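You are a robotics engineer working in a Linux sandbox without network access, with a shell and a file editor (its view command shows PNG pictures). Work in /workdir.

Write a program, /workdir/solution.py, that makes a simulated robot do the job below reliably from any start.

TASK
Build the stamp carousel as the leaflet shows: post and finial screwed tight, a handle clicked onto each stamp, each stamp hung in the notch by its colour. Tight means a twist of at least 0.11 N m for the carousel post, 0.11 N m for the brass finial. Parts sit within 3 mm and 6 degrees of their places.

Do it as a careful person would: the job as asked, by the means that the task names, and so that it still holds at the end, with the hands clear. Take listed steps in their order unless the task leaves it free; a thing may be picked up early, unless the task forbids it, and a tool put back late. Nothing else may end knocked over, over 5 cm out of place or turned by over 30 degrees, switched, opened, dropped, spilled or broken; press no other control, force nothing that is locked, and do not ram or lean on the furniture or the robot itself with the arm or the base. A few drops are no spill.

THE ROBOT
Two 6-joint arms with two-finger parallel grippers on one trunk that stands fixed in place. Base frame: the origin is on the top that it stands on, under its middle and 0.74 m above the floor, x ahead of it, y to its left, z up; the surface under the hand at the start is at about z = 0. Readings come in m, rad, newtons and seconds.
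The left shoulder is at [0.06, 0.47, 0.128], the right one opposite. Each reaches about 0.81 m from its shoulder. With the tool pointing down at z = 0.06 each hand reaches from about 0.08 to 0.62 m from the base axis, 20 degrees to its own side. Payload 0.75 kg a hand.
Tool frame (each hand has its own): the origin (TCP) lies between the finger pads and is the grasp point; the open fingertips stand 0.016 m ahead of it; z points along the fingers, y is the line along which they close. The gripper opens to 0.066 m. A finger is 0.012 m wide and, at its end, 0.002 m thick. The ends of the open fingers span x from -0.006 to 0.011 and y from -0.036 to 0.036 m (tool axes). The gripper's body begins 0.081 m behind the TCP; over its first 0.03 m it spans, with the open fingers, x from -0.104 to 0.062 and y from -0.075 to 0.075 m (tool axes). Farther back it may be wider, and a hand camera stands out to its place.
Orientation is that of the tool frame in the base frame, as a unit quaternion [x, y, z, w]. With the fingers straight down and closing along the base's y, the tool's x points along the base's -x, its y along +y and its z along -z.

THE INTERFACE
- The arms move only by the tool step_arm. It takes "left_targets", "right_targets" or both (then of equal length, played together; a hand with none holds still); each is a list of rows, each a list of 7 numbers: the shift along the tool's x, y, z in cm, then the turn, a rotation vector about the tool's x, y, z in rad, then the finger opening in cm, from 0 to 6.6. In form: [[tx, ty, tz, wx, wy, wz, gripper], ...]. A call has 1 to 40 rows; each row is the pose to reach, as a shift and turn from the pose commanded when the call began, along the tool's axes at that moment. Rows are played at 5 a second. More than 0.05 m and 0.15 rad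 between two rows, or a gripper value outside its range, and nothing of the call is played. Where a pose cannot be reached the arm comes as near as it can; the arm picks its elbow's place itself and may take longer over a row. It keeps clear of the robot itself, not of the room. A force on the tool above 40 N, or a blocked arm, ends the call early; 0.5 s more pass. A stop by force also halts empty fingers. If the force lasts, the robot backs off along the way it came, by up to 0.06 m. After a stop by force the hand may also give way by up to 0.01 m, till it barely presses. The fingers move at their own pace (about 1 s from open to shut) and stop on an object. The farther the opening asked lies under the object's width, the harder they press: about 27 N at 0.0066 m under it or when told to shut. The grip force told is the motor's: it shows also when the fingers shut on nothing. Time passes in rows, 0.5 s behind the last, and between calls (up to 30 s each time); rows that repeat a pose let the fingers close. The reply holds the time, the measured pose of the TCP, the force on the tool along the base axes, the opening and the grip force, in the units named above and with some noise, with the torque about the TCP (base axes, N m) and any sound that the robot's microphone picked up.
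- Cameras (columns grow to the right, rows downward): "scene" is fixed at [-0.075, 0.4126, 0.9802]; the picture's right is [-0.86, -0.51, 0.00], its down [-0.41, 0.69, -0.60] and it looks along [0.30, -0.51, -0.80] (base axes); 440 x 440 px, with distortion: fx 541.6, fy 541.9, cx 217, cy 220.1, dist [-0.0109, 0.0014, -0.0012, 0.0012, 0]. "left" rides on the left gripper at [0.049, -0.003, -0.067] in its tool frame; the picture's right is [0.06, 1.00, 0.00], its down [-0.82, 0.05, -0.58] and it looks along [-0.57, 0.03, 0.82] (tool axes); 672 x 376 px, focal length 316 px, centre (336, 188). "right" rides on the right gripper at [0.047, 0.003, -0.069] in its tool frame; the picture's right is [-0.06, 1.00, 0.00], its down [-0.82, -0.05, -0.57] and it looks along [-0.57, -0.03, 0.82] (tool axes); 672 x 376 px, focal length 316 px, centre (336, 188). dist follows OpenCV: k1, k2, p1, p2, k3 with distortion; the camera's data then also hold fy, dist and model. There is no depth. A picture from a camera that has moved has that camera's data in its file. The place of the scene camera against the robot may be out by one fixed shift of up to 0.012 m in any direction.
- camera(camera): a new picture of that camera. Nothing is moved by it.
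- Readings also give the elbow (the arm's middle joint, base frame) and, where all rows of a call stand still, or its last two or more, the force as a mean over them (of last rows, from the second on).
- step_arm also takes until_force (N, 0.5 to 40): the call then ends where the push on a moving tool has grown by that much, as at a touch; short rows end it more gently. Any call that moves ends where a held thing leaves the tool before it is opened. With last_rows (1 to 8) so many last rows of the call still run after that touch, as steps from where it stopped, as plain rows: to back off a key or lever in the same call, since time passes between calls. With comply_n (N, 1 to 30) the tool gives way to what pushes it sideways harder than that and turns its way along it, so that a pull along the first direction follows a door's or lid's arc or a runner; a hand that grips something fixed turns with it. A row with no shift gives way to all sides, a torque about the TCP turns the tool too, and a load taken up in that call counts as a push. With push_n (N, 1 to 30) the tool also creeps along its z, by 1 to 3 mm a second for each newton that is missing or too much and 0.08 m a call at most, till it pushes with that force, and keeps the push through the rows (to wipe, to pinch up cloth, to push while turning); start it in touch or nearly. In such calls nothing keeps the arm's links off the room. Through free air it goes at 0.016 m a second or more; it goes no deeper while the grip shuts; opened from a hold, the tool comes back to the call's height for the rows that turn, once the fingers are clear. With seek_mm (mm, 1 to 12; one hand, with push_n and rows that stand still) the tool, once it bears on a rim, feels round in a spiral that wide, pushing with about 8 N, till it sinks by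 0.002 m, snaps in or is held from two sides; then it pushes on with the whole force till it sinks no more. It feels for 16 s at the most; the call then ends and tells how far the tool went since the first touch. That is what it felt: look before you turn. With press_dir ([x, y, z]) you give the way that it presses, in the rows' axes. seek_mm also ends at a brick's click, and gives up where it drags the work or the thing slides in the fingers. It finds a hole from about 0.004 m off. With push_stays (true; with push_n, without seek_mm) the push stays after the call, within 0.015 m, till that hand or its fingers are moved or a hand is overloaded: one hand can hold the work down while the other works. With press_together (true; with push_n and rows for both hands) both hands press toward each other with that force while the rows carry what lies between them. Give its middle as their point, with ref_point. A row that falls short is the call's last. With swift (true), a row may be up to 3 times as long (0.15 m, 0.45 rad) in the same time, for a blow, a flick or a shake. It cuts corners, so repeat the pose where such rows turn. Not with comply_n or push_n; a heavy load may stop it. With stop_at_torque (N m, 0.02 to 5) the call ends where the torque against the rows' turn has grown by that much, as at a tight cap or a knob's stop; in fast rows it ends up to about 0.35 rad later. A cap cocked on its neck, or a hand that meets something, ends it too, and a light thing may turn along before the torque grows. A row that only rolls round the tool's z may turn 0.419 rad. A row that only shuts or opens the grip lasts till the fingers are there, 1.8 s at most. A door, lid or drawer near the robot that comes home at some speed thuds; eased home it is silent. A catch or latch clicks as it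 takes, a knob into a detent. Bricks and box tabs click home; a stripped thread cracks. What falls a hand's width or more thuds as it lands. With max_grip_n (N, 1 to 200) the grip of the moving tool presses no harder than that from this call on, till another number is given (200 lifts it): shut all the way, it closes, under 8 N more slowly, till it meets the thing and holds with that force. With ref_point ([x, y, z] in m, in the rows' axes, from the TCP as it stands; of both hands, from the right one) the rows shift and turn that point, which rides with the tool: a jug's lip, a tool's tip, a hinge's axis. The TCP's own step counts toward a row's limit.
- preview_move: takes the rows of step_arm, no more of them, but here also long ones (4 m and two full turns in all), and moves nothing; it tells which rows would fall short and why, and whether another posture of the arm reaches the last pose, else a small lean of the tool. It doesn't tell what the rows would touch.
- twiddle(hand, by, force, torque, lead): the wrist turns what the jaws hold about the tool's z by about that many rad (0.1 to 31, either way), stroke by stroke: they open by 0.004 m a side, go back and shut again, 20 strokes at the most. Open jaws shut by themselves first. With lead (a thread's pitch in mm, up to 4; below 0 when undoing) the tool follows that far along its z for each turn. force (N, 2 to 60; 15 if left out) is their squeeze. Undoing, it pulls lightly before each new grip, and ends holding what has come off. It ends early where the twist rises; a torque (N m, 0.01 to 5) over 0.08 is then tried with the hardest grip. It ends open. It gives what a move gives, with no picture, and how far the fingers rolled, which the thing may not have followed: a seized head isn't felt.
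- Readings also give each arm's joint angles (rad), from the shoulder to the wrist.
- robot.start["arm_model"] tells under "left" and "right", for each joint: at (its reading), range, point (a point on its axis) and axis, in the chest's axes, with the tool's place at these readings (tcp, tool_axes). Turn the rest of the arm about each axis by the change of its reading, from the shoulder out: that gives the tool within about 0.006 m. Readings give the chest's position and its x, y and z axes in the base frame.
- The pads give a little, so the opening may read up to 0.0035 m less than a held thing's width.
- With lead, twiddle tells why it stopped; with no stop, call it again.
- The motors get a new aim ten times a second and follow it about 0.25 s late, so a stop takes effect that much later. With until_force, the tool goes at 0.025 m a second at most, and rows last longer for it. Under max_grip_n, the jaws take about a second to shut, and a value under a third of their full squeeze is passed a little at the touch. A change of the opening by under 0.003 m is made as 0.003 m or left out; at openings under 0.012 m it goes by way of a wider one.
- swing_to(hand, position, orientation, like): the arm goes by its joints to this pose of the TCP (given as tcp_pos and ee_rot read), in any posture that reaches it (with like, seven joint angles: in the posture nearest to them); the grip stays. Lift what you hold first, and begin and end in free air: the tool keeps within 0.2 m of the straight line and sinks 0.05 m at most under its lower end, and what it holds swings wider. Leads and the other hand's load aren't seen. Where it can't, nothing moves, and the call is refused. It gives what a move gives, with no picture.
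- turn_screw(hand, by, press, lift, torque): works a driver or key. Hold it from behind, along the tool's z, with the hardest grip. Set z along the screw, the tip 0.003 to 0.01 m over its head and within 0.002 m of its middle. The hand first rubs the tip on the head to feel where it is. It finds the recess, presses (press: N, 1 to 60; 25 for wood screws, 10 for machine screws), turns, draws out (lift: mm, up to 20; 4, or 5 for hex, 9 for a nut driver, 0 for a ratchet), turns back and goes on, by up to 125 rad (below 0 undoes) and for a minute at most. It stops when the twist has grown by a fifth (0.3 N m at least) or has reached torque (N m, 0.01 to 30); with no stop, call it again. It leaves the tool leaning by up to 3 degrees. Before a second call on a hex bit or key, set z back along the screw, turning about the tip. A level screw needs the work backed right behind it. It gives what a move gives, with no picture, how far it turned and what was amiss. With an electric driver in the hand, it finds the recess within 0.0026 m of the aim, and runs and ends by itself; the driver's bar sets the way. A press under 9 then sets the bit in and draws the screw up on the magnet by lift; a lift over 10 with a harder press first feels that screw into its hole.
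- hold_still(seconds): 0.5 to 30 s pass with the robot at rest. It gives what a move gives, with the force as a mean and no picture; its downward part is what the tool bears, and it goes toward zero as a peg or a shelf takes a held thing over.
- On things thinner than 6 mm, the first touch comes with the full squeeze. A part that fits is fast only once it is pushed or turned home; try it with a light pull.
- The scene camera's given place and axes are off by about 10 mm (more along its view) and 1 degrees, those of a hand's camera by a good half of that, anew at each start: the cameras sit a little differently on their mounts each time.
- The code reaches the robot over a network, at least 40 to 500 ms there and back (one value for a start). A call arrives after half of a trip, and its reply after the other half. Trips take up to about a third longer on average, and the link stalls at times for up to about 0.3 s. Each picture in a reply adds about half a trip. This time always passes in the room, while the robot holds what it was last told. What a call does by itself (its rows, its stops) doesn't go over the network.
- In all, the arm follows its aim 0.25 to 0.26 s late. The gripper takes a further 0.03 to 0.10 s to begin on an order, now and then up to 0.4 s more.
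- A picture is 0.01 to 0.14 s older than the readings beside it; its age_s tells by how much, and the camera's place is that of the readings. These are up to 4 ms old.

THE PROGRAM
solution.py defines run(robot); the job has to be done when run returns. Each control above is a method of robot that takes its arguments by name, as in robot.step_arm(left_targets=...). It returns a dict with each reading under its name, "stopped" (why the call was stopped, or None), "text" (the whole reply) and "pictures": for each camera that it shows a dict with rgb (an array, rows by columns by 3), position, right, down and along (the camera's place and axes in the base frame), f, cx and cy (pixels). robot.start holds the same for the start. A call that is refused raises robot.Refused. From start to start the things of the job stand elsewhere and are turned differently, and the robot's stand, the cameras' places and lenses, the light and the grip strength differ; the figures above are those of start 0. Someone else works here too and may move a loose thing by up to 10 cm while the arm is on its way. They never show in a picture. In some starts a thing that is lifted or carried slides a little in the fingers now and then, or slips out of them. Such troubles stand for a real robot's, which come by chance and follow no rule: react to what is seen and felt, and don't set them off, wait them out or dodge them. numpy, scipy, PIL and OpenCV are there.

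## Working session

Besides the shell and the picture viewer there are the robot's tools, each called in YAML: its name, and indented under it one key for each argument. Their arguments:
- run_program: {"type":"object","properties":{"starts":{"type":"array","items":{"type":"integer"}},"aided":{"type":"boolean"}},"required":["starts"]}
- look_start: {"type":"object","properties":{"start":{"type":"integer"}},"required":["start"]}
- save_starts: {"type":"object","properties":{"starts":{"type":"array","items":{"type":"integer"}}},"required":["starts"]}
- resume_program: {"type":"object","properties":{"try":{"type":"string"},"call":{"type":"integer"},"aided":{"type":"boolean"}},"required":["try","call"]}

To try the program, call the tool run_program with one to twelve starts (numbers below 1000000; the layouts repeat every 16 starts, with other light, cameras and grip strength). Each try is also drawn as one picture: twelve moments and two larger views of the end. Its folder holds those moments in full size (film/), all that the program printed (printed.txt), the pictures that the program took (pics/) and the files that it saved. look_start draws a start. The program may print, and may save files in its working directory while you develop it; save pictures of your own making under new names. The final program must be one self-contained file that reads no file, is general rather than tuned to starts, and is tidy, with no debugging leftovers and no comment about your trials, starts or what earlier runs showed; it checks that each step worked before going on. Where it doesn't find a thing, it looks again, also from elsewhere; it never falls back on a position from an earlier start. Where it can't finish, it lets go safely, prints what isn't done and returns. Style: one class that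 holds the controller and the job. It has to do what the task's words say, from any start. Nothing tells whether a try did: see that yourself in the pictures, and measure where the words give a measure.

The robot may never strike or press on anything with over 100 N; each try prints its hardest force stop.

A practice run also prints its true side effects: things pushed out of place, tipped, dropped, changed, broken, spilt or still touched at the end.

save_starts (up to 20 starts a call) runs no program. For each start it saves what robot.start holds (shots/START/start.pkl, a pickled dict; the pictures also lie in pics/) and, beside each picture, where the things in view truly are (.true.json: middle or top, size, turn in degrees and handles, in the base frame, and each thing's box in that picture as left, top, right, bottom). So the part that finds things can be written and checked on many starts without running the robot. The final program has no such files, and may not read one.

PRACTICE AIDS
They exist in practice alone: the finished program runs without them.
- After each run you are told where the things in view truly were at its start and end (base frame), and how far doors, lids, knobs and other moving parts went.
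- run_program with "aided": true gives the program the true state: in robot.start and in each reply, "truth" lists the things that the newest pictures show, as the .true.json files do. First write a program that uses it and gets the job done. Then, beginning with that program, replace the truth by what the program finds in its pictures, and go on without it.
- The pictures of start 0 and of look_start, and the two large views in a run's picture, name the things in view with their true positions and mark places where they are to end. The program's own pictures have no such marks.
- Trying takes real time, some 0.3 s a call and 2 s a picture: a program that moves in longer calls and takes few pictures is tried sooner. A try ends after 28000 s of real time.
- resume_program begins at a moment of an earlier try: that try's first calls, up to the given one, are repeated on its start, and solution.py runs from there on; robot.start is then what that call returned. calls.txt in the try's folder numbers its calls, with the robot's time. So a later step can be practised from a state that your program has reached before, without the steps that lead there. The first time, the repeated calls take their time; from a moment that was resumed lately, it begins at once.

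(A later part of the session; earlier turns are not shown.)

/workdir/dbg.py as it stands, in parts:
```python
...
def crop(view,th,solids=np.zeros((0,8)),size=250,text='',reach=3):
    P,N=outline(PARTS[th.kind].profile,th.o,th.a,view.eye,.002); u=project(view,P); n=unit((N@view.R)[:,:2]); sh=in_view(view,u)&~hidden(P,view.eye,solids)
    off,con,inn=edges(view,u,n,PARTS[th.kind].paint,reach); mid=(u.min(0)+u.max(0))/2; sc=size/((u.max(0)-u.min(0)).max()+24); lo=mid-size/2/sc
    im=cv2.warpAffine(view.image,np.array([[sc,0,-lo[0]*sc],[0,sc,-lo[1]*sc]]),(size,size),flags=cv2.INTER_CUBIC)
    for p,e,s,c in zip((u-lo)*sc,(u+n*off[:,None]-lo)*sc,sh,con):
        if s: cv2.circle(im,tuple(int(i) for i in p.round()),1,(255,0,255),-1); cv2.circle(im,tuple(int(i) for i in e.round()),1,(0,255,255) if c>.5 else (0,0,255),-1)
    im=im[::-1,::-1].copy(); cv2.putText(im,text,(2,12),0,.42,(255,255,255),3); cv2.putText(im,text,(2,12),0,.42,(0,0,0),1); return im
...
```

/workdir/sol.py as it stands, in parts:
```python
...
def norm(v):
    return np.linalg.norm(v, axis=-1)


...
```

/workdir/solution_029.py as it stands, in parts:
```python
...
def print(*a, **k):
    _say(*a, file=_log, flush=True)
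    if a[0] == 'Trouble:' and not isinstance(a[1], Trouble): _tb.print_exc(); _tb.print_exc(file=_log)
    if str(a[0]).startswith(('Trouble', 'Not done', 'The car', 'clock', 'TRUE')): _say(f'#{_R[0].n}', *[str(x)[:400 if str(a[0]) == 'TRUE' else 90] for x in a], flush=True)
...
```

run_program:
  starts: [101,102,103,104,105,106,107,108,109,110,111,112]

```text
start 101: the program ran to its end; ended at 1669 s after 922 calls; force stops 0; side effects: none; picture: runs/042_start101/film.png
truly, at the start (base frame, m): carousel foot middle [0.372, -0.137, 0.019], turned 5.0 degrees; carousel wheel middle [0.364, -0.301, 0.012], turned -84.0 degrees; red stamp block middle [0.564, 0.164, 0.015], turned -110.0 degrees; yellow stamp block middle [0.134, 0.093, 0.015], turned -128.0 degrees; green stamp block middle [0.289, 0.141, 0.015], turned 129.0 degrees; blue stamp block middle [0.288, 0.027, 0.015], turned 13.0 degrees; purple stamp block middle [0.487, -0.153, 0.015], turned 56.0 degrees; pink stamp block middle [0.212, -0.113, 0.015], turned -23.0 degrees; carousel post middle [0.176, -0.261, 0.053], turned 83.0 degrees; brass finial middle [0.219, -0.337, 0.014], turned -141.0 degrees; stamp handle middle [0.383, 0.202, 0.011], turned -169.0 degrees; stamp handle middle [0.388, 0.061, 0.019], turned 125.0 degrees; stamp handle middle [0.365, -0.027, 0.012], turned -120.0 degrees; stamp handle middle [0.493, 0.106, 0.022], turned 56.0 degrees; stamp handle middle [0.48, 0.055, 0.038], turned 90.0 degrees; stamp handle middle [0.48, 0.0, 0.038], turned 90.0 degrees
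truly, at the end (base frame, m): carousel foot middle [0.371, -0.136, 0.019], turned 3.0 degrees; carousel wheel middle [0.371, -0.136, 0.108], turned -70.0 degrees; red stamp block middle [0.317, -0.155, 0.062], turned -17.0 degrees; pink stamp block middle [0.327, -0.099, 0.062], turned 10.0 degrees; brass finial middle [0.371, -0.136, 0.134], turned -128.0 degrees; stamp handle middle [0.382, -0.079, 0.094], turned -126.0 degrees; stamp handle middle [0.424, -0.116, 0.094], turned 160.0 degrees; stamp handle middle [0.317, -0.155, 0.094], turned -137.0 degrees; stamp handle middle [0.327, -0.099, 0.094], turned -122.0 degrees; stamp handle middle [0.414, -0.173, 0.094], turned 33.0 degrees; stamp handle middle [0.36, -0.192, 0.094], turned 154.0 degrees; iron chase middle [0.332, 0.455, 0.009], turned -90.0 degrees; letter t block middle [0.265, 0.32, 0.012], turned -86.0 degrees; letter y block middle [0.34, 0.32, 0.012], turned -93.0 degrees; red wedge middle [0.415, 0.32, 0.011], turned -96.0 degrees; letter u block middle [0.265, 0.255, 0.012], turned -88.0 degrees
Trouble: the handle has slipped out of the hand
Trouble: the wheel is not where it was
Trouble: the handle is not where it was
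The carousel is built.

start 102: the program ran to its end; ended at 1102 s after 852 calls; force stops 0; side effects: none; picture: runs/042_start102/film.png
truly, at the start (base frame, m): carousel foot middle [0.344, -0.138, 0.019], turned -106.0 degrees; carousel wheel middle [0.336, -0.422, 0.012], turned 14.0 degrees; red stamp block middle [0.298, 0.117, 0.015], turned 171.0 degrees; yellow stamp block middle [0.274, -0.005, 0.015], turned -92.0 degrees; green stamp block middle [0.121, -0.007, 0.015], turned 99.0 degrees; blue stamp block middle [0.303, 0.185, 0.015], turned 7.0 degrees; purple stamp block middle [0.2, 0.043, 0.015], turned -124.0 degrees; pink stamp block middle [0.175, -0.104, 0.015], turned -178.0 degrees; carousel post middle [0.175, -0.192, 0.053], turned 118.0 degrees; stamp handle middle [0.385, 0.191, 0.012], turned -77.0 degrees; stamp handle middle [0.361, 0.077, 0.012], turned 135.0 degrees; stamp handle middle [0.367, -0.006, 0.011], turned -128.0 degrees; stamp handle middle [0.47, 0.097, 0.022], turned -63.0 degrees; stamp handle middle [0.443, 0.031, 0.022], turned 23.0 degrees; stamp handle middle [0.455, -0.093, 0.012], turned -117.0 degrees; peg board middle [0.45, 0.055, 0.009], turned -90.0 degrees
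truly, at the end (base frame, m): carousel foot middle [0.345, -0.137, 0.019], turned -107.0 degrees; carousel wheel middle [0.345, -0.138, 0.108], turned 51.0 degrees; green stamp block middle [0.353, -0.081, 0.062], turned 52.0 degrees; blue stamp block middle [0.299, -0.101, 0.062], turned -101.0 degrees; purple stamp block middle [0.292, -0.158, 0.062], turned -92.0 degrees; pink stamp block middle [0.335, -0.195, 0.062], turned -18.0 degrees; brass finial middle [0.345, -0.137, 0.134], turned 6.0 degrees; stamp handle middle [0.399, -0.117, 0.094], turned 153.0 degrees; stamp handle middle [0.292, -0.158, 0.094], turned -121.0 degrees; stamp handle middle [0.39, -0.173, 0.094], turned -85.0 degrees; stamp handle middle [0.299, -0.101, 0.094], turned -122.0 degrees; stamp handle middle [0.353, -0.081, 0.094], turned 4.0 degrees; stamp handle middle [0.335, -0.195, 0.094], turned -43.0 degrees; letter t block middle [0.265, 0.32, 0.012], turned -86.0 degrees; letter y block middle [0.34, 0.32, 0.012], turned -93.0 degrees; red wedge middle [0.415, 0.32, 0.011], turned -96.0 degrees
Trouble: the handle has slipped out of the hand
The carousel is built.

start 103: the program ran to its end; ended at 1313 s after 793 calls; force stops 0; side effects: none; picture: runs/042_start103/film.png
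truly, at the start (base frame, m): carousel foot middle [0.335, -0.145, 0.019], turned -90.0 degrees; carousel wheel middle [0.36, -0.337, 0.012], turned -91.0 degrees; red stamp block middle [0.325, 0.2, 0.015], turned -172.0 degrees; yellow stamp block middle [0.218, 0.009, 0.015], turned 20.0 degrees; green stamp block middle [0.35, -0.03, 0.015], turned 73.0 degrees; blue stamp block middle [0.433, -0.072, 0.015], turned 81.0 degrees; purple stamp block middle [0.181, 0.078, 0.015], turned -51.0 degrees; pink stamp block middle [0.465, -0.222, 0.015], turned 14.0 degrees; carousel post middle [0.189, -0.209, 0.053], turned 73.0 degrees; brass finial middle [0.075, -0.181, 0.014], turned 83.0 degrees; stamp handle middle [0.36, 0.114, 0.011], turned -7.0 degrees; stamp handle middle [0.42, 0.055, 0.038], turned 90.0 degrees; stamp handle middle [0.455, -0.044, 0.011], turned -78.0 degrees; stamp handle middle [0.48, 0.183, 0.011], turned -119.0 degrees; stamp handle middle [0.48, 0.055, 0.038], turned 90.0 degrees; stamp handle middle [0.508, -0.065, 0.011], turned -54.0 degrees
truly, at the end (base frame, m): carousel foot middle [0.335, -0.144, 0.019], turned -91.0 degrees; carousel wheel middle [0.335, -0.144, 0.108], turned -72.0 degrees; red stamp block middle [0.281, -0.163, 0.062], turned -117.0 degrees; yellow stamp block middle [0.322, -0.201, 0.062], turned 102.0 degrees; green stamp block middle [0.378, -0.183, 0.062], turned 147.0 degrees; pink stamp block middle [0.291, -0.105, 0.062], turned 172.0 degrees; brass finial middle [0.335, -0.144, 0.134], turned -160.0 degrees; stamp handle middle [0.378, -0.183, 0.094], turned 120.0 degrees; stamp handle middle [0.281, -0.163, 0.094], turned 103.0 degrees; stamp handle middle [0.291, -0.105, 0.094], turned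 -96.0 degrees; stamp handle middle [0.39, -0.127, 0.094], turned -147.0 degrees; stamp handle middle [0.322, -0.201, 0.094], turned -107.0 degrees; stamp handle middle [0.348, -0.088, 0.094], turned -131.0 degrees; iron chase middle [0.332, 0.455, 0.009], turned -90.0 degrees; letter y block middle [0.34, 0.32, 0.012], turned -93.0 degrees; letter t block middle [0.265, 0.32, 0.012], turned -86.0 degrees
The carousel is built.

start 104: the program ran to its end; ended at 894 s after 757 calls; force stops 0; side effects: none; picture: runs/042_start104/film.png
truly, at the start (base frame, m): carousel foot middle [0.31, -0.251, 0.019], turned 0.0 degrees; carousel wheel middle [0.403, -0.497, 0.012], turned 53.0 degrees; red stamp block middle [0.306, -0.149, 0.015], turned -70.0 degrees; yellow stamp block middle [0.234, 0.046, 0.015], turned 115.0 degrees; green stamp block middle [0.074, -0.143, 0.015], turned -138.0 degrees; blue stamp block middle [0.288, -0.064, 0.015], turned -32.0 degrees; purple stamp block middle [0.21, -0.343, 0.015], turned -170.0 degrees; pink stamp block middle [0.169, -0.161, 0.015], turned 11.0 degrees; carousel post middle [0.24, -0.405, 0.053], turned 101.0 degrees; brass finial middle [0.204, -0.49, 0.014], turned 118.0 degrees; stamp handle middle [0.388, 0.023, 0.016], turned -135.0 degrees; stamp handle middle [0.404, -0.022, 0.038], turned 77.0 degrees; stamp handle middle [0.379, -0.089, 0.021], turned -73.0 degrees; stamp handle middle [0.51, -0.003, 0.019], turned -10.0 degrees; stamp handle middle [0.462, -0.036, 0.038], turned 77.0 degrees; stamp handle middle [0.458, -0.189, 0.012], turned 154.0 degrees
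truly, at the end (base frame, m): carousel foot middle [0.311, -0.25, 0.019], turned -1.0 degrees; carousel wheel middle [0.311, -0.25, 0.108], turned 101.0 degrees; yellow stamp block middle [0.33, -0.195, 0.062], turned 87.0 degrees; green stamp block middle [0.274, -0.206, 0.062], turned -158.0 degrees; blue stamp block middle [0.255, -0.261, 0.062], turned -43.0 degrees; purple stamp block middle [0.292, -0.304, 0.062], turned 115.0 degrees; pink stamp block middle [0.348, -0.294, 0.062], turned 153.0 degrees; brass finial middle [0.311, -0.25, 0.134], turned -75.0 degrees; stamp handle middle [0.292, -0.304, 0.094], turned -129.0 degrees; stamp handle middle [0.367, -0.24, 0.094], turned 71.0 degrees; stamp handle middle [0.255, -0.261, 0.094], turned -12.0 degrees; stamp handle middle [0.274, -0.206, 0.094], turned -28.0 degrees; stamp handle middle [0.33, -0.195, 0.094], turned 102.0 degrees; stamp handle middle [0.348, -0.294, 0.094], turned 108.0 degrees; iron chase middle [0.332, 0.355, 0.009], turned -90.0 degrees; letter y block middle [0.34, 0.22, 0.012], turned -93.0 degrees
The carousel is built.

start 105: the program ran to its end; ended at 1250 s after 823 calls; force stops 0; side effects: none; picture: runs/042_start105/film.png
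truly, at the start (base frame, m): carousel foot middle [0.3, -0.111, 0.019], turned -95.0 degrees; carousel wheel middle [0.309, -0.332, 0.012], turned 94.0 degrees; red stamp block middle [0.182, 0.163, 0.015], turned 36.0 degrees; yellow stamp block middle [0.445, 0.225, 0.015], turned -133.0 degrees; green stamp block middle [0.061, -0.155, 0.015], turned -68.0 degrees; blue stamp block middle [0.439, 0.109, 0.015], turned -150.0 degrees; purple stamp block middle [0.404, -0.193, 0.015], turned 72.0 degrees; pink stamp block middle [0.148, 0.004, 0.015], turned 29.0 degrees; carousel post middle [0.127, -0.197, 0.053], turned 87.0 degrees; stamp handle middle [0.309, 0.124, 0.019], turned 99.0 degrees; stamp handle middle [0.299, 0.052, 0.038], turned 96.0 degrees; stamp handle middle [0.32, 0.006, 0.022], turned 18.0 degrees; stamp handle middle [0.511, 0.129, 0.012], turned 5.0 degrees; stamp handle middle [0.359, 0.058, 0.038], turned 96.0 degrees; stamp handle middle [0.414, -0.012, 0.012], turned 147.0 degrees; peg board middle [0.329, 0.055, 0.009], turned -84.0 degrees
truly, at the end (base frame, m): carousel foot middle [0.301, -0.112, 0.019], turned -98.0 degrees; carousel wheel middle [0.301, -0.113, 0.108], turned 123.0 degrees; green stamp block middle [0.249, -0.086, 0.062], turned -129.0 degrees; blue stamp block middle [0.252, -0.145, 0.062], turned 82.0 degrees; purple stamp block middle [0.304, -0.171, 0.062], turned -19.0 degrees; pink stamp block middle [0.352, -0.139, 0.062], turned -72.0 degrees; brass finial middle [0.301, -0.112, 0.134], turned -84.0 degrees; stamp handle middle [0.252, -0.145, 0.094], turned 14.0 degrees; stamp handle middle [0.298, -0.055, 0.094], turned 93.0 degrees; stamp handle middle [0.349, -0.081, 0.094], turned 169.0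 degrees; stamp handle middle [0.352, -0.139, 0.094], turned -66.0 degrees; stamp handle middle [0.249, -0.086, 0.094], turned 49.0 degrees; stamp handle middle [0.304, -0.171, 0.094], turned 87.0 degrees; iron chase middle [0.282, 0.455, 0.009], turned -90.0 degrees; letter y block middle [0.29, 0.32, 0.012], turned -93.0 degrees; red wedge middle [0.365, 0.32, 0.011], turned -96.0 degrees
The carousel is built.

start 106: the program ran to its end; ended at 1103 s after 830 calls; force stops 0; side effects: none; picture: runs/042_start106/film.png
truly, at the start (base frame, m): carousel foot middle [0.395, -0.182, 0.019], turned -150.0 degrees; carousel wheel middle [0.329, -0.432, 0.012], turned -107.0 degrees; red stamp block middle [0.178, -0.235, 0.015], turned 16.0 degrees; yellow stamp block middle [0.254, -0.096, 0.015], turned -165.0 degrees; blue stamp block middle [0.188, -0.136, 0.015], turned -86.0 degrees; purple stamp block middle [0.394, 0.179, 0.015], turned -79.0 degrees; pink stamp block middle [0.576, 0.16, 0.015], turned -174.0 degrees; carousel post middle [0.27, -0.21, 0.053], turned 107.0 degrees; stamp handle middle [0.346, 0.075, 0.011], turned 76.0 degrees; stamp handle middle [0.417, 0.052, 0.038], turned 91.0 degrees; stamp handle middle [0.429, -0.043, 0.016], turned 0.0 degrees; stamp handle middle [0.487, 0.1, 0.021], turned 87.0 degrees; stamp handle middle [0.527, 0.026, 0.012], turned -165.0 degrees; stamp handle middle [0.509, -0.052, 0.011], turned -58.0 degrees; peg board middle [0.447, 0.053, 0.009], turned -89.0 degrees; letter a block middle [0.34, 0.255, 0.012], turned -83.0 degrees
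truly, at the end (base frame, m): carousel foot middle [0.395, -0.182, 0.019], turned -150.0 degrees; carousel wheel middle [0.395, -0.182, 0.108], turned -74.0 degrees; red stamp block middle [0.338, -0.199, 0.062], turned -15.0 degrees; yellow stamp block middle [0.381, -0.238, 0.062], turned -5.0 degrees; green stamp block middle [0.436, -0.222, 0.062], turned -106.0 degrees; pink stamp block middle [0.354, -0.141, 0.062], turned -85.0 degrees; carousel post middle [0.395, -0.182, 0.079], turned 90.0 degrees; stamp handle middle [0.436, -0.222, 0.094], turned -65.0 degrees; stamp handle middle [0.381, -0.238, 0.094], turned 143.0 degrees; stamp handle middle [0.338, -0.199, 0.094], turned -67.0 degrees; stamp handle middle [0.354, -0.141, 0.094], turned 147.0 degrees; stamp handle middle [0.409, -0.126, 0.094], turned -161.0 degrees; iron chase middle [0.332, 0.455, 0.009], turned -90.0 degrees; letter y block middle [0.34, 0.32, 0.012], turned -93.0 degrees; letter t block middle [0.265, 0.32, 0.012], turned -86.0 degrees; red wedge middle [0.415, 0.32, 0.011], turned -96.0 degrees
The carousel is built.

start 107: the program ran to its end; ended at 969 s after 772 calls; force stops 0; side effects: none; picture: runs/042_start107/film.png
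truly, at the start (base frame, m): carousel foot middle [0.216, -0.148, 0.019], turned 169.0 degrees; carousel wheel middle [0.365, -0.352, 0.012], turned 85.0 degrees; red stamp block middle [0.226, -0.015, 0.015], turned -167.0 degrees; yellow stamp block middle [0.351, -0.067, 0.015], turned 61.0 degrees; green stamp block middle [0.387, -0.174, 0.015], turned 74.0 degrees; blue stamp block middle [0.359, 0.189, 0.015], turned 7.0 degrees; purple stamp block middle [0.135, 0.078, 0.015], turned -112.0 degrees; pink stamp block middle [0.208, 0.055, 0.015], turned -149.0 degrees; carousel post middle [0.392, -0.236, 0.053], turned 90.0 degrees; brass finial middle [0.236, -0.317, 0.014], turned -179.0 degrees; stamp handle middle [0.412, 0.127, 0.021], turned 54.0 degrees; stamp handle middle [0.312, 0.076, 0.011], turned -174.0 degrees; stamp handle middle [0.307, -0.014, 0.012], turned 84.0 degrees; stamp handle middle [0.5, 0.138, 0.016], turned 84.0 degrees; stamp handle middle [0.465, 0.077, 0.022], turned 154.0 degrees; stamp handle middle [0.445, -0.07, 0.011], turned -28.0 degrees
truly, at the end (base frame, m): carousel foot middle [0.214, -0.147, 0.019], turned 168.0 degrees; carousel wheel middle [0.214, -0.147, 0.108], turned 127.0 degrees; red stamp block middle [0.26, -0.112, 0.062], turned 164.0 degrees; yellow stamp block middle [0.207, -0.09, 0.062], turned -34.0 degrees; green stamp block middle [0.161, -0.125, 0.062], turned 38.0 degrees; blue stamp block middle [0.169, -0.182, 0.062], turned -103.0 degrees; purple stamp block middle [0.222, -0.204, 0.062], turned -89.0 degrees; pink stamp block middle [0.268, -0.169, 0.062], turned 81.0 degrees; carousel post middle [0.214, -0.147, 0.079], turned 115.0 degrees; brass finial middle [0.214, -0.147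, 0.134], turned 17.0 degrees; stamp handle middle [0.169, -0.182, 0.094], turned 100.0 degrees; stamp handle middle [0.207, -0.09, 0.094], turned -35.0 degrees; stamp handle middle [0.268, -0.169, 0.094], turned -27.0 degrees; stamp handle middle [0.222, -0.204, 0.094], turned 123.0 degrees; stamp handle middle [0.161, -0.125, 0.094], turned 4.0 degrees; stamp handle middle [0.26, -0.112, 0.094], turned 69.0 degrees
The carousel is built.

start 108: the program ran to its end; ended at 1285 s after 805 calls; force stops 0; side effects: none; picture: runs/042_start108/film.png
truly, at the start (base frame, m): carousel foot middle [0.336, -0.135, 0.019], turned 131.0 degrees; carousel wheel middle [0.418, -0.407, 0.012], turned 16.0 degrees; red stamp block middle [0.452, -0.262, 0.015], turned -158.0 degrees; yellow stamp block middle [0.159, -0.12, 0.015], turned 65.0 degrees; green stamp block middle [0.155, -0.317, 0.015], turned -35.0 degrees; blue stamp block middle [0.243, 0.159, 0.015], turned 29.0 degrees; purple stamp block middle [0.253, 0.091, 0.015], turned 19.0 degrees; pink stamp block middle [0.414, 0.193, 0.015], turned 10.0 degrees; carousel post middle [0.219, -0.233, 0.053], turned 104.0 degrees; brass finial middle [0.242, -0.423, 0.014], turned 31.0 degrees; stamp handle middle [0.361, 0.07, 0.012], turned -120.0 degrees; stamp handle middle [0.318, 0.047, 0.011], turned 159.0 degrees; stamp handle middle [0.451, 0.009, 0.021], turned 142.0 degrees; stamp handle middle [0.48, 0.11, 0.038], turned 90.0 degrees; stamp handle middle [0.48, 0.055, 0.038], turned 90.0 degrees; stamp handle middle [0.492, -0.111, 0.012], turned 110.0 degrees
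truly, at the end (base frame, m): carousel foot middle [0.336, -0.134, 0.019], turned 129.0 degrees; carousel wheel middle [0.336, -0.134, 0.108], turned 53.0 degrees; yellow stamp block middle [0.39, -0.113, 0.062], turned -54.0 degrees; green stamp block middle [0.344, -0.077, 0.062], turned -42.0 degrees; blue stamp block middle [0.291, -0.098, 0.062], turned 110.0 degrees; purple stamp block middle [0.283, -0.156, 0.062], turned -30.0 degrees; pink stamp block middle [0.329, -0.191, 0.062], turned -159.0 degrees; carousel post middle [0.336, -0.134, 0.079], turned 90.0 degrees; brass finial middle [0.336, -0.134, 0.134], turned -107.0 degrees; stamp handle middle [0.344, -0.077, 0.094], turned -104.0 degrees; stamp handle middle [0.291, -0.098, 0.094], turned 145.0 degrees; stamp handle middle [0.283, -0.156, 0.094], turned -25.0 degrees; stamp handle middle [0.39, -0.113, 0.094], turned -137.0 degrees; stamp handle middle [0.383, -0.17, 0.094], turned 114.0 degrees; stamp handle middle [0.329, -0.191, 0.094], turned -132.0 degrees; letter t block middle [0.265, 0.32, 0.012], turned -86.0 degrees
The carousel is built.

start 109: the program ran to its end; ended at 1033 s after 792 calls; force stops 0; side effects: none; picture: runs/042_start109/film.png
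truly, at the start (base frame, m): carousel foot middle [0.427, -0.189, 0.019], turned 170.0 degrees; carousel wheel middle [0.391, -0.401, 0.012], turned -44.0 degrees; red stamp block middle [0.228, -0.061, 0.015], turned -27.0 degrees; yellow stamp block middle [0.304, -0.077, 0.015], turned -120.0 degrees; green stamp block middle [0.204, 0.151, 0.015], turned 159.0 degrees; blue stamp block middle [0.272, 0.132, 0.015], turned 17.0 degrees; purple stamp block middle [0.591, 0.145, 0.015], turned -150.0 degrees; pink stamp block middle [0.256, 0.045, 0.015], turned 60.0 degrees; carousel post middle [0.193, -0.176, 0.053], turned 127.0 degrees; brass finial middle [0.206, -0.3, 0.014], turned 102.0 degrees; stamp handle middle [0.409, 0.18, 0.011], turned 15.0 degrees; stamp handle middle [0.361, 0.108, 0.022], turned 80.0 degrees; stamp handle middle [0.372, -0.039, 0.011], turned -24.0 degrees; stamp handle middle [0.428, 0.124, 0.038], turned 90.0 degrees; stamp handle middle [0.446, 0.074, 0.021], turned 161.0 degrees; stamp handle middle [0.405, -0.02, 0.016], turned -154.0 degrees
truly, at the end (base frame, m): carousel foot middle [0.426, -0.189, 0.019], turned 170.0 degrees; carousel wheel middle [0.426, -0.189, 0.108], turned -21.0 degrees; blue stamp block middle [0.446, -0.135, 0.062], turned 172.0 degrees; purple stamp block middle [0.39, -0.145, 0.062], turned 37.0 degrees; pink stamp block middle [0.369, -0.198, 0.062], turned -136.0 degrees; brass finial middle [0.426, -0.189, 0.134], turned -105.0 degrees; stamp handle middle [0.446, -0.135, 0.094], turned -138.0 degrees; stamp handle middle [0.483, -0.18, 0.094], turned -149.0 degrees; stamp handle middle [0.369, -0.198, 0.094], turned -119.0 degrees; stamp handle middle [0.406, -0.243, 0.094],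 turned 107.0 degrees; stamp handle middle [0.462, -0.234, 0.094], turned 102.0 degrees; stamp handle middle [0.39, -0.145, 0.094], turned 98.0 degrees; iron chase middle [0.332, 0.455, 0.009], turned -90.0 degrees; letter t block middle [0.265, 0.32, 0.012], turned -86.0 degrees; letter y block middle [0.34, 0.32, 0.012], turned -93.0 degrees; letter u block middle [0.265, 0.255, 0.012], turned -88.0 degrees
The carousel is built.

start 110: the program ran to its end; ended at 1170 s after 859 calls; force stops 0; side effects: none; picture: runs/042_start110/film.png
truly, at the start (base frame, m): carousel foot middle [0.378, -0.143, 0.019], turned -87.0 degrees; carousel wheel middle [0.348, -0.432, 0.012], turned 80.0 degrees; red stamp block middle [0.176, 0.213, 0.015], turned 116.0 degrees; yellow stamp block middle [0.148, 0.028, 0.015], turned -47.0 degrees; green stamp block middle [0.358, 0.185, 0.015], turned 165.0 degrees; blue stamp block middle [0.119, -0.069, 0.015], turned 8.0 degrees; purple stamp block middle [0.232, 0.028, 0.015], turned -153.0 degrees; pink stamp block middle [0.269, -0.283, 0.015], turned -10.0 degrees; carousel post middle [0.359, -0.311, 0.053], turned 53.0 degrees; brass finial middle [0.082, -0.35, 0.014], turned -89.0 degrees; stamp handle middle [0.362, 0.115, 0.011], turned 149.0 degrees; stamp handle middle [0.426, 0.065, 0.022], turned -90.0 degrees; stamp handle middle [0.351, 0.025, 0.011], turned -14.0 degrees; stamp handle middle [0.538, 0.109, 0.011], turned -122.0 degrees; stamp handle middle [0.48, 0.055, 0.038], turned 90.0 degrees; stamp handle middle [0.495, -0.066, 0.011], turned 40.0 degrees
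truly, at the end (base frame, m): carousel foot middle [0.375, -0.141, 0.019], turned -86.0 degrees; carousel wheel middle [0.375, -0.141, 0.108], turned 110.0 degrees; green stamp block middle [0.33, -0.105, 0.062], turned 171.0 degrees; blue stamp block middle [0.32, -0.162, 0.062], turned 9.0 degrees; purple stamp block middle [0.364, -0.198, 0.062], turned -149.0 degrees; carousel post middle [0.375, -0.141, 0.079], turned 71.0 degrees; brass finial middle [0.375, -0.141, 0.134], turned -33.0 degrees; stamp handle middle [0.33, -0.105, 0.094], turned 50.0 degrees; stamp handle middle [0.32, -0.162, 0.094], turned 69.0 degrees; stamp handle middle [0.419, -0.178, 0.094], turned -103.0 degrees; stamp handle middle [0.364, -0.198, 0.094], turned 29.0 degrees; stamp handle middle [0.385, -0.085, 0.094], turned -88.0 degrees; stamp handle middle [0.429, -0.121, 0.094], turned 121.0 degrees; iron chase middle [0.332, 0.455, 0.009], turned -90.0 degrees; letter t block middle [0.265, 0.32, 0.012], turned -86.0 degrees; letter y block middle [0.34, 0.32, 0.012], turned -93.0 degrees
Trouble: the handle has slipped out of the hand
The carousel is built.

start 111: the program ran to its end; ended at 1097 s after 872 calls; force stops 0; side effects: none; picture: runs/042_start111/film.png
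truly, at the start (base frame, m): carousel foot middle [0.105, -0.16, 0.019], turned 177.0 degrees; carousel wheel middle [0.37, -0.342, 0.012], turned -3.0 degrees; red stamp block middle [0.359, -0.184, 0.015], turned -17.0 degrees; yellow stamp block middle [0.55, 0.065, 0.015], turned -146.0 degrees; green stamp block middle [0.238, -0.197, 0.015], turned -65.0 degrees; blue stamp block middle [0.288, 0.141, 0.015], turned 38.0 degrees; purple stamp block middle [0.109, 0.01, 0.015], turned 149.0 degrees; pink stamp block middle [0.262, -0.096, 0.015], turned 4.0 degrees; carousel post middle [0.219, -0.316, 0.053], turned 66.0 degrees; brass finial middle [0.13, -0.367, 0.014], turned -161.0 degrees; stamp handle middle [0.331, 0.108, 0.011], turned -96.0 degrees; stamp handle middle [0.286, 0.005, 0.012], turned -21.0 degrees; stamp handle middle [0.354, -0.103, 0.011], turned 48.0 degrees; stamp handle middle [0.404, 0.114, 0.012], turned 137.0 degrees; stamp handle middle [0.437, 0.048, 0.022], turned 111.0 degrees; stamp handle middle [0.419, -0.109, 0.011], turned -121.0 degrees
truly, at the end (base frame, m): carousel foot middle [0.205, -0.153, 0.019], turned 171.0 degrees; carousel wheel middle [0.205, -0.153, 0.108], turned 44.0 degrees; red stamp block middle [0.245, -0.195, 0.062], turned 65.0 degrees; green stamp block middle [0.22, -0.097, 0.062], turned 136.0 degrees; blue stamp block middle [0.164, -0.112, 0.062], turned 95.0 degrees; purple stamp block middle [0.148, -0.168, 0.062], turned -113.0 degrees; pink stamp block middle [0.19, -0.208, 0.062], turned 15.0 degrees; brass finial middle [0.205, -0.153, 0.134], turned -35.0 degrees; stamp handle middle [0.22, -0.097, 0.094], turned -50.0 degrees; stamp handle middle [0.148, -0.168, 0.094],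 turned 173.0 degrees; stamp handle middle [0.261, -0.139, 0.094], turned -11.0 degrees; stamp handle middle [0.245, -0.195, 0.094], turned 142.0 degrees; stamp handle middle [0.19, -0.208, 0.094], turned 86.0 degrees; stamp handle middle [0.164, -0.112, 0.094], turned 157.0 degrees; iron chase middle [0.282, 0.405, 0.009], turned -90.0 degrees; letter y block middle [0.29, 0.27, 0.012], turned -93.0 degrees
The carousel is built.

start 112: the program ran to its end; ended at 1133 s after 865 calls; force stops 0; side effects: none; picture: runs/042_start112/film.png
truly, at the start (base frame, m): carousel foot middle [0.264, -0.175, 0.019], turned 45.0 degrees; carousel wheel middle [0.423, -0.415, 0.012], turned 5.0 degrees; red stamp block middle [0.218, -0.015, 0.015], turned 58.0 degrees; yellow stamp block middle [0.277, 0.068, 0.015], turned -104.0 degrees; green stamp block middle [0.165, -0.31, 0.015], turned 109.0 degrees; blue stamp block middle [0.198, 0.078, 0.015], turned -26.0 degrees; purple stamp block middle [0.199, 0.152, 0.015], turned -133.0 degrees; pink stamp block middle [0.455, 0.105, 0.015], turned -94.0 degrees; carousel post middle [0.259, -0.339, 0.053], turned 105.0 degrees; brass finial middle [0.289, -0.423, 0.014], turned -102.0 degrees; stamp handle middle [0.418, 0.02, 0.022], turned 13.0 degrees; stamp handle middle [0.356, 0.0, 0.012], turned 159.0 degrees; stamp handle middle [0.415, -0.115, 0.012], turned -99.0 degrees; stamp handle middle [0.544, 0.076, 0.011], turned 159.0 degrees; stamp handle middle [0.465, -0.011, 0.038], turned 90.0 degrees; stamp handle middle [0.48, -0.158, 0.011], turned -60.0 degrees
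truly, at the end (base frame, m): carousel foot middle [0.261, -0.175, 0.019], turned 41.0 degrees; carousel wheel middle [0.261, -0.175, 0.108], turned 54.0 degrees; red stamp block middle [0.308, -0.208, 0.062], turned -10.0 degrees; yellow stamp block middle [0.314, -0.151, 0.062], turned 45.0 degrees; green stamp block middle [0.267, -0.116, 0.062], turned -33.0 degrees; blue stamp block middle [0.215, -0.141, 0.062], turned 72.0 degrees; purple stamp block middle [0.209, -0.199, 0.062], turned -20.0 degrees; pink stamp block middle [0.256, -0.232, 0.062], turned 66.0 degrees; carousel post middle [0.261, -0.175, 0.079], turned 114.0 degrees; brass finial middle [0.261, -0.175, 0.134], turned 100.0 degrees; stamp handle middle [0.314, -0.151, 0.094], turned 140.0 degrees; stamp handle middle [0.215, -0.141, 0.094], turned 154.0 degrees; stamp handle middle [0.209, -0.199, 0.094], turned 53.0 degrees; stamp handle middle [0.256, -0.232, 0.094], turned -88.0 degrees; stamp handle middle [0.308, -0.208, 0.094], turned 42.0 degrees; stamp handle middle [0.267, -0.116, 0.094], turned -114.0 degrees
The carousel is built.
```

```bash
cd /workdir && ls runs/042_start101 runs/042_start101/film && python3 -c "
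from PIL import Image
import glob
for f in ['runs/042_start101/film.png']+sorted(glob.glob('runs/042_start101/film/*'))[-3:]: print(f, Image.open(f).size)"; tail -3 runs/042_start101/calls.txt | cut -c1-200
```

```text
runs/042_start101:
calls.txt
film
film.png
pics
printed.txt
solution.py

runs/042_start101/film:
00_0s.png
01_52s.png
02_103s.png
03_169s.png
04_266s.png
05_413s.png
06_569s.png
07_788s.png
08_975s.png
09_1204s.png
10_1407s.png
11_1669s.png
runs/042_start101/film.png (1280, 1000)
runs/042_start101/film/09_1204s.png (640, 400)
runs/042_start101/film/10_1407s.png (640, 400)
runs/042_start101/film/11_1669s.png (640, 400)
920 1662.3 s step_arm
921 1663.0 s camera
922 1669.0 s step_arm
```

View /workdir/runs/042_start101/film.png

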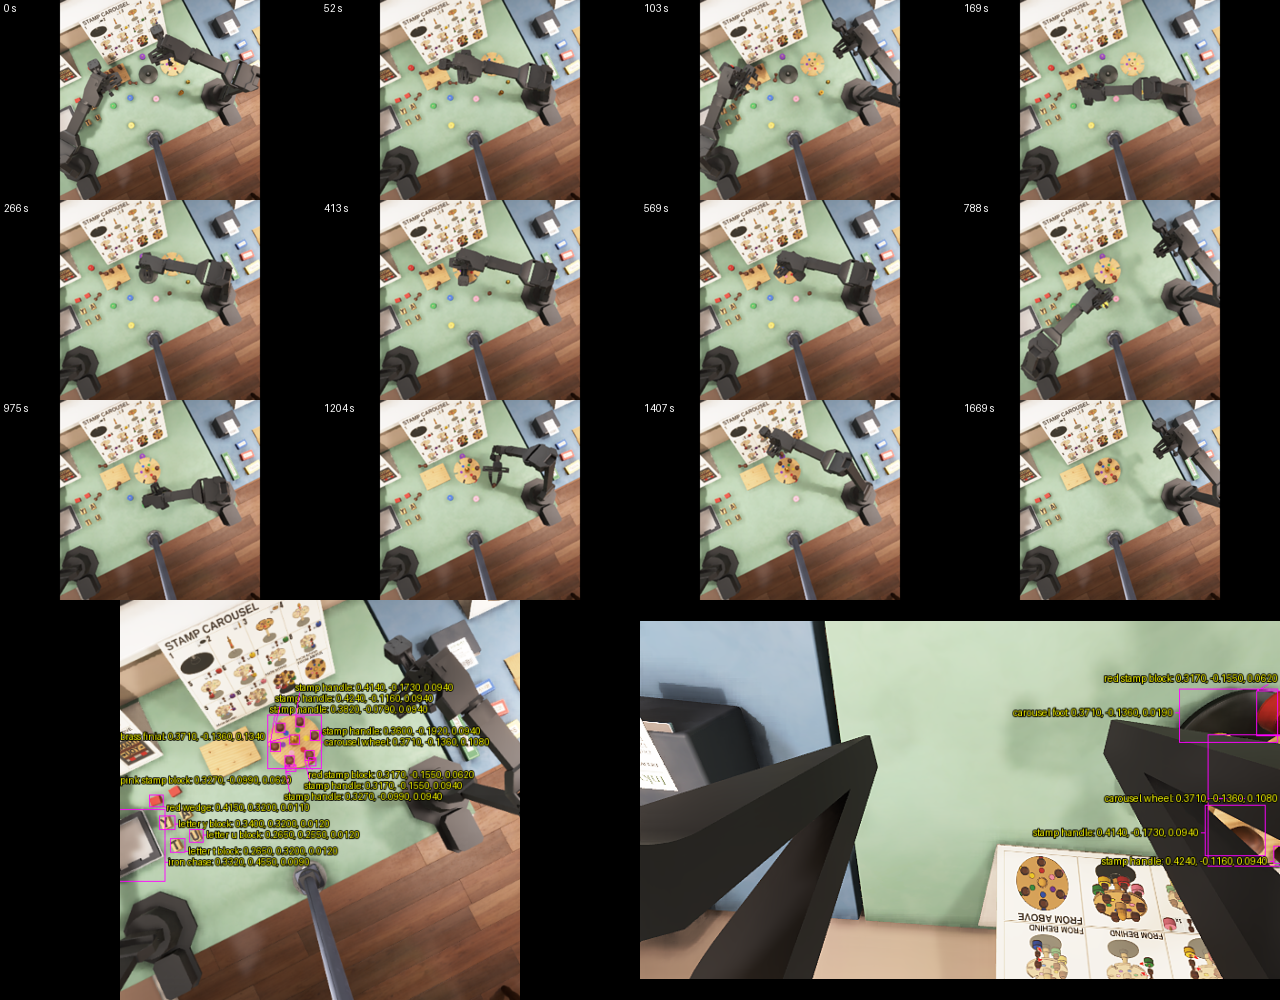

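```bash
cd /workdir && ls runs/042_start101/pics | tail -4 && python3 - <<'EOF'
from PIL import Image, ImageDraw
import glob
runs=[f'runs/042_start{n}' for n in range(101,113)]
M=Image.new('RGB',(4*400,3*300))
for i,r in enumerate(runs):
    f=sorted(glob.glob(r+'/pics/*right.png'),key=lambda s:int(s.split('/')[-1].split('_')[0]))[-2]
    im=Image.open(f).convert('RGB').crop((136,0,536,300)); ImageDraw.Draw(im).text((4,4),r[-3:],fill=(255,0,0)); M.paste(im,(i%4*400,i//4*300))
M.save('v/m.png')
M=Image.new('RGB',(4*400,3*400))
for i,r in enumerate(runs):
    im=Image.open(sorted(glob.glob(r+'/film/*'))[-1]).convert('RGB').crop((120,0,520,400)); ImageDraw.Draw(im).text((4,4),r[-3:],fill=(255,0,0)); M.paste(im,(i%4*400,i//4*400))
M.save('v/m2.png')
EOF
cat > /tmp/chk.py <<'EOF'
import numpy as np
D={101:((371,-136),-70,[(382,-79),(424,-116),(317,-155),(327,-99),(414,-173),(360,-192)],dict(r=(317,-155),k=(327,-99))),
102:((345,-138),51,[(399,-117),(292,-158),(390,-173),(299,-101),(353,-81),(335,-195)],dict(g=(353,-81),b=(299,-101),p=(292,-158),k=(335,-195))),
103:((335,-144),-72,[(378,-183),(281,-163),(291,-105),(390,-127),(322,-201),(348,-88)],dict(r=(281,-163),y=(322,-201),g=(378,-183),k=(291,-105))),
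104:((311,-250),101,[(292,-304),(367,-240),(255,-261),(274,-206),(330,-195),(348,-294)],dict(y=(330,-195),g=(274,-206),b=(255,-261),p=(292,-304),k=(348,-294))),
105:((301,-113),123,[(252,-145),(298,-55),(349,-81),(352,-139),(249,-86),(304,-171)],dict(g=(249,-86),b=(252,-145),p=(304,-171),k=(352,-139))),
106:((395,-182),-74,[(436,-222),(381,-238),(338,-199),(354,-141),(409,-126)],dict(r=(338,-199),y=(381,-238),g=(436,-222),k=(354,-141))),
107:((214,-147),127,[(169,-182),(207,-90),(268,-169),(222,-204),(161,-125),(260,-112)],dict(r=(260,-112),y=(207,-90),g=(161,-125),b=(169,-182),p=(222,-204),k=(268,-169))),
108:((336,-134),53,[(344,-77),(291,-98),(283,-156),(390,-113),(383,-170),(329,-191)],dict(y=(390,-113),g=(344,-77),b=(291,-98),p=(283,-156),k=(329,-191))),
109:((426,-189),-21,[(446,-135),(483,-180),(369,-198),(406,-243),(462,-234),(390,-145)],dict(b=(446,-135),p=(390,-145),k=(369,-198))),
110:((375,-141),110,[(330,-105),(320,-162),(419,-178),(364,-198),(385,-85),(429,-121)],dict(g=(330,-105),b=(320,-162),p=(364,-198))),
111:((205,-153),44,[(220,-97),(148,-168),(261,-139),(245,-195),(190,-208),(164,-112)],dict(r=(245,-195),g=(220,-97),b=(164,-112),p=(148,-168),k=(190,-208))),
112:((261,-175),54,[(314,-151),(215,-141),(209,-199),(256,-232),(308,-208),(267,-116)],dict(r=(308,-208),y=(314,-151),g=(267,-116),b=(215,-141),p=(209,-199),k=(256,-232)))}
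for n,(c,t,H,B) in D.items():
    N=np.array(c)+58*np.array([[np.cos(a),np.sin(a)] for a in np.radians(t-90+60*np.arange(6))])
    dh=[np.linalg.norm(N-h,axis=1).min() for h in H]; db=[np.linalg.norm(N['rygbpk'.index(k)]-p) for k,p in B.items()]
    print(n,len(H),'handles, worst %.1f mm;'%max(dh),len(B),'blocks at own colour, worst %.1f mm'%max(db))
EOF
python3 /tmp/chk.py
```

```text
983_right.json
983_right.png
985_right.json
985_right.png
101 6 handles, worst 1.5 mm; 2 blocks at own colour, worst 1.0 mm
102 6 handles, worst 1.5 mm; 4 blocks at own colour, worst 1.4 mm
103 6 handles, worst 1.6 mm; 4 blocks at own colour, worst 1.6 mm
104 6 handles, worst 1.4 mm; 5 blocks at own colour, worst 1.1 mm
105 6 handles, worst 0.8 mm; 4 blocks at own colour, worst 0.8 mm
106 5 handles, worst 1.6 mm; 4 blocks at own colour, worst 1.6 mm
107 6 handles, worst 1.3 mm; 6 blocks at own colour, worst 1.3 mm
108 6 handles, worst 1.8 mm; 5 blocks at own colour, worst 1.8 mm
109 6 handles, worst 1.2 mm; 3 blocks at own colour, worst 1.2 mm
110 6 handles, worst 1.4 mm; 3 blocks at own colour, worst 1.4 mm
111 6 handles, worst 1.2 mm; 5 blocks at own colour, worst 1.2 mm
112 6 handles, worst 1.3 mm; 6 blocks at own colour, worst 1.3 mm
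```

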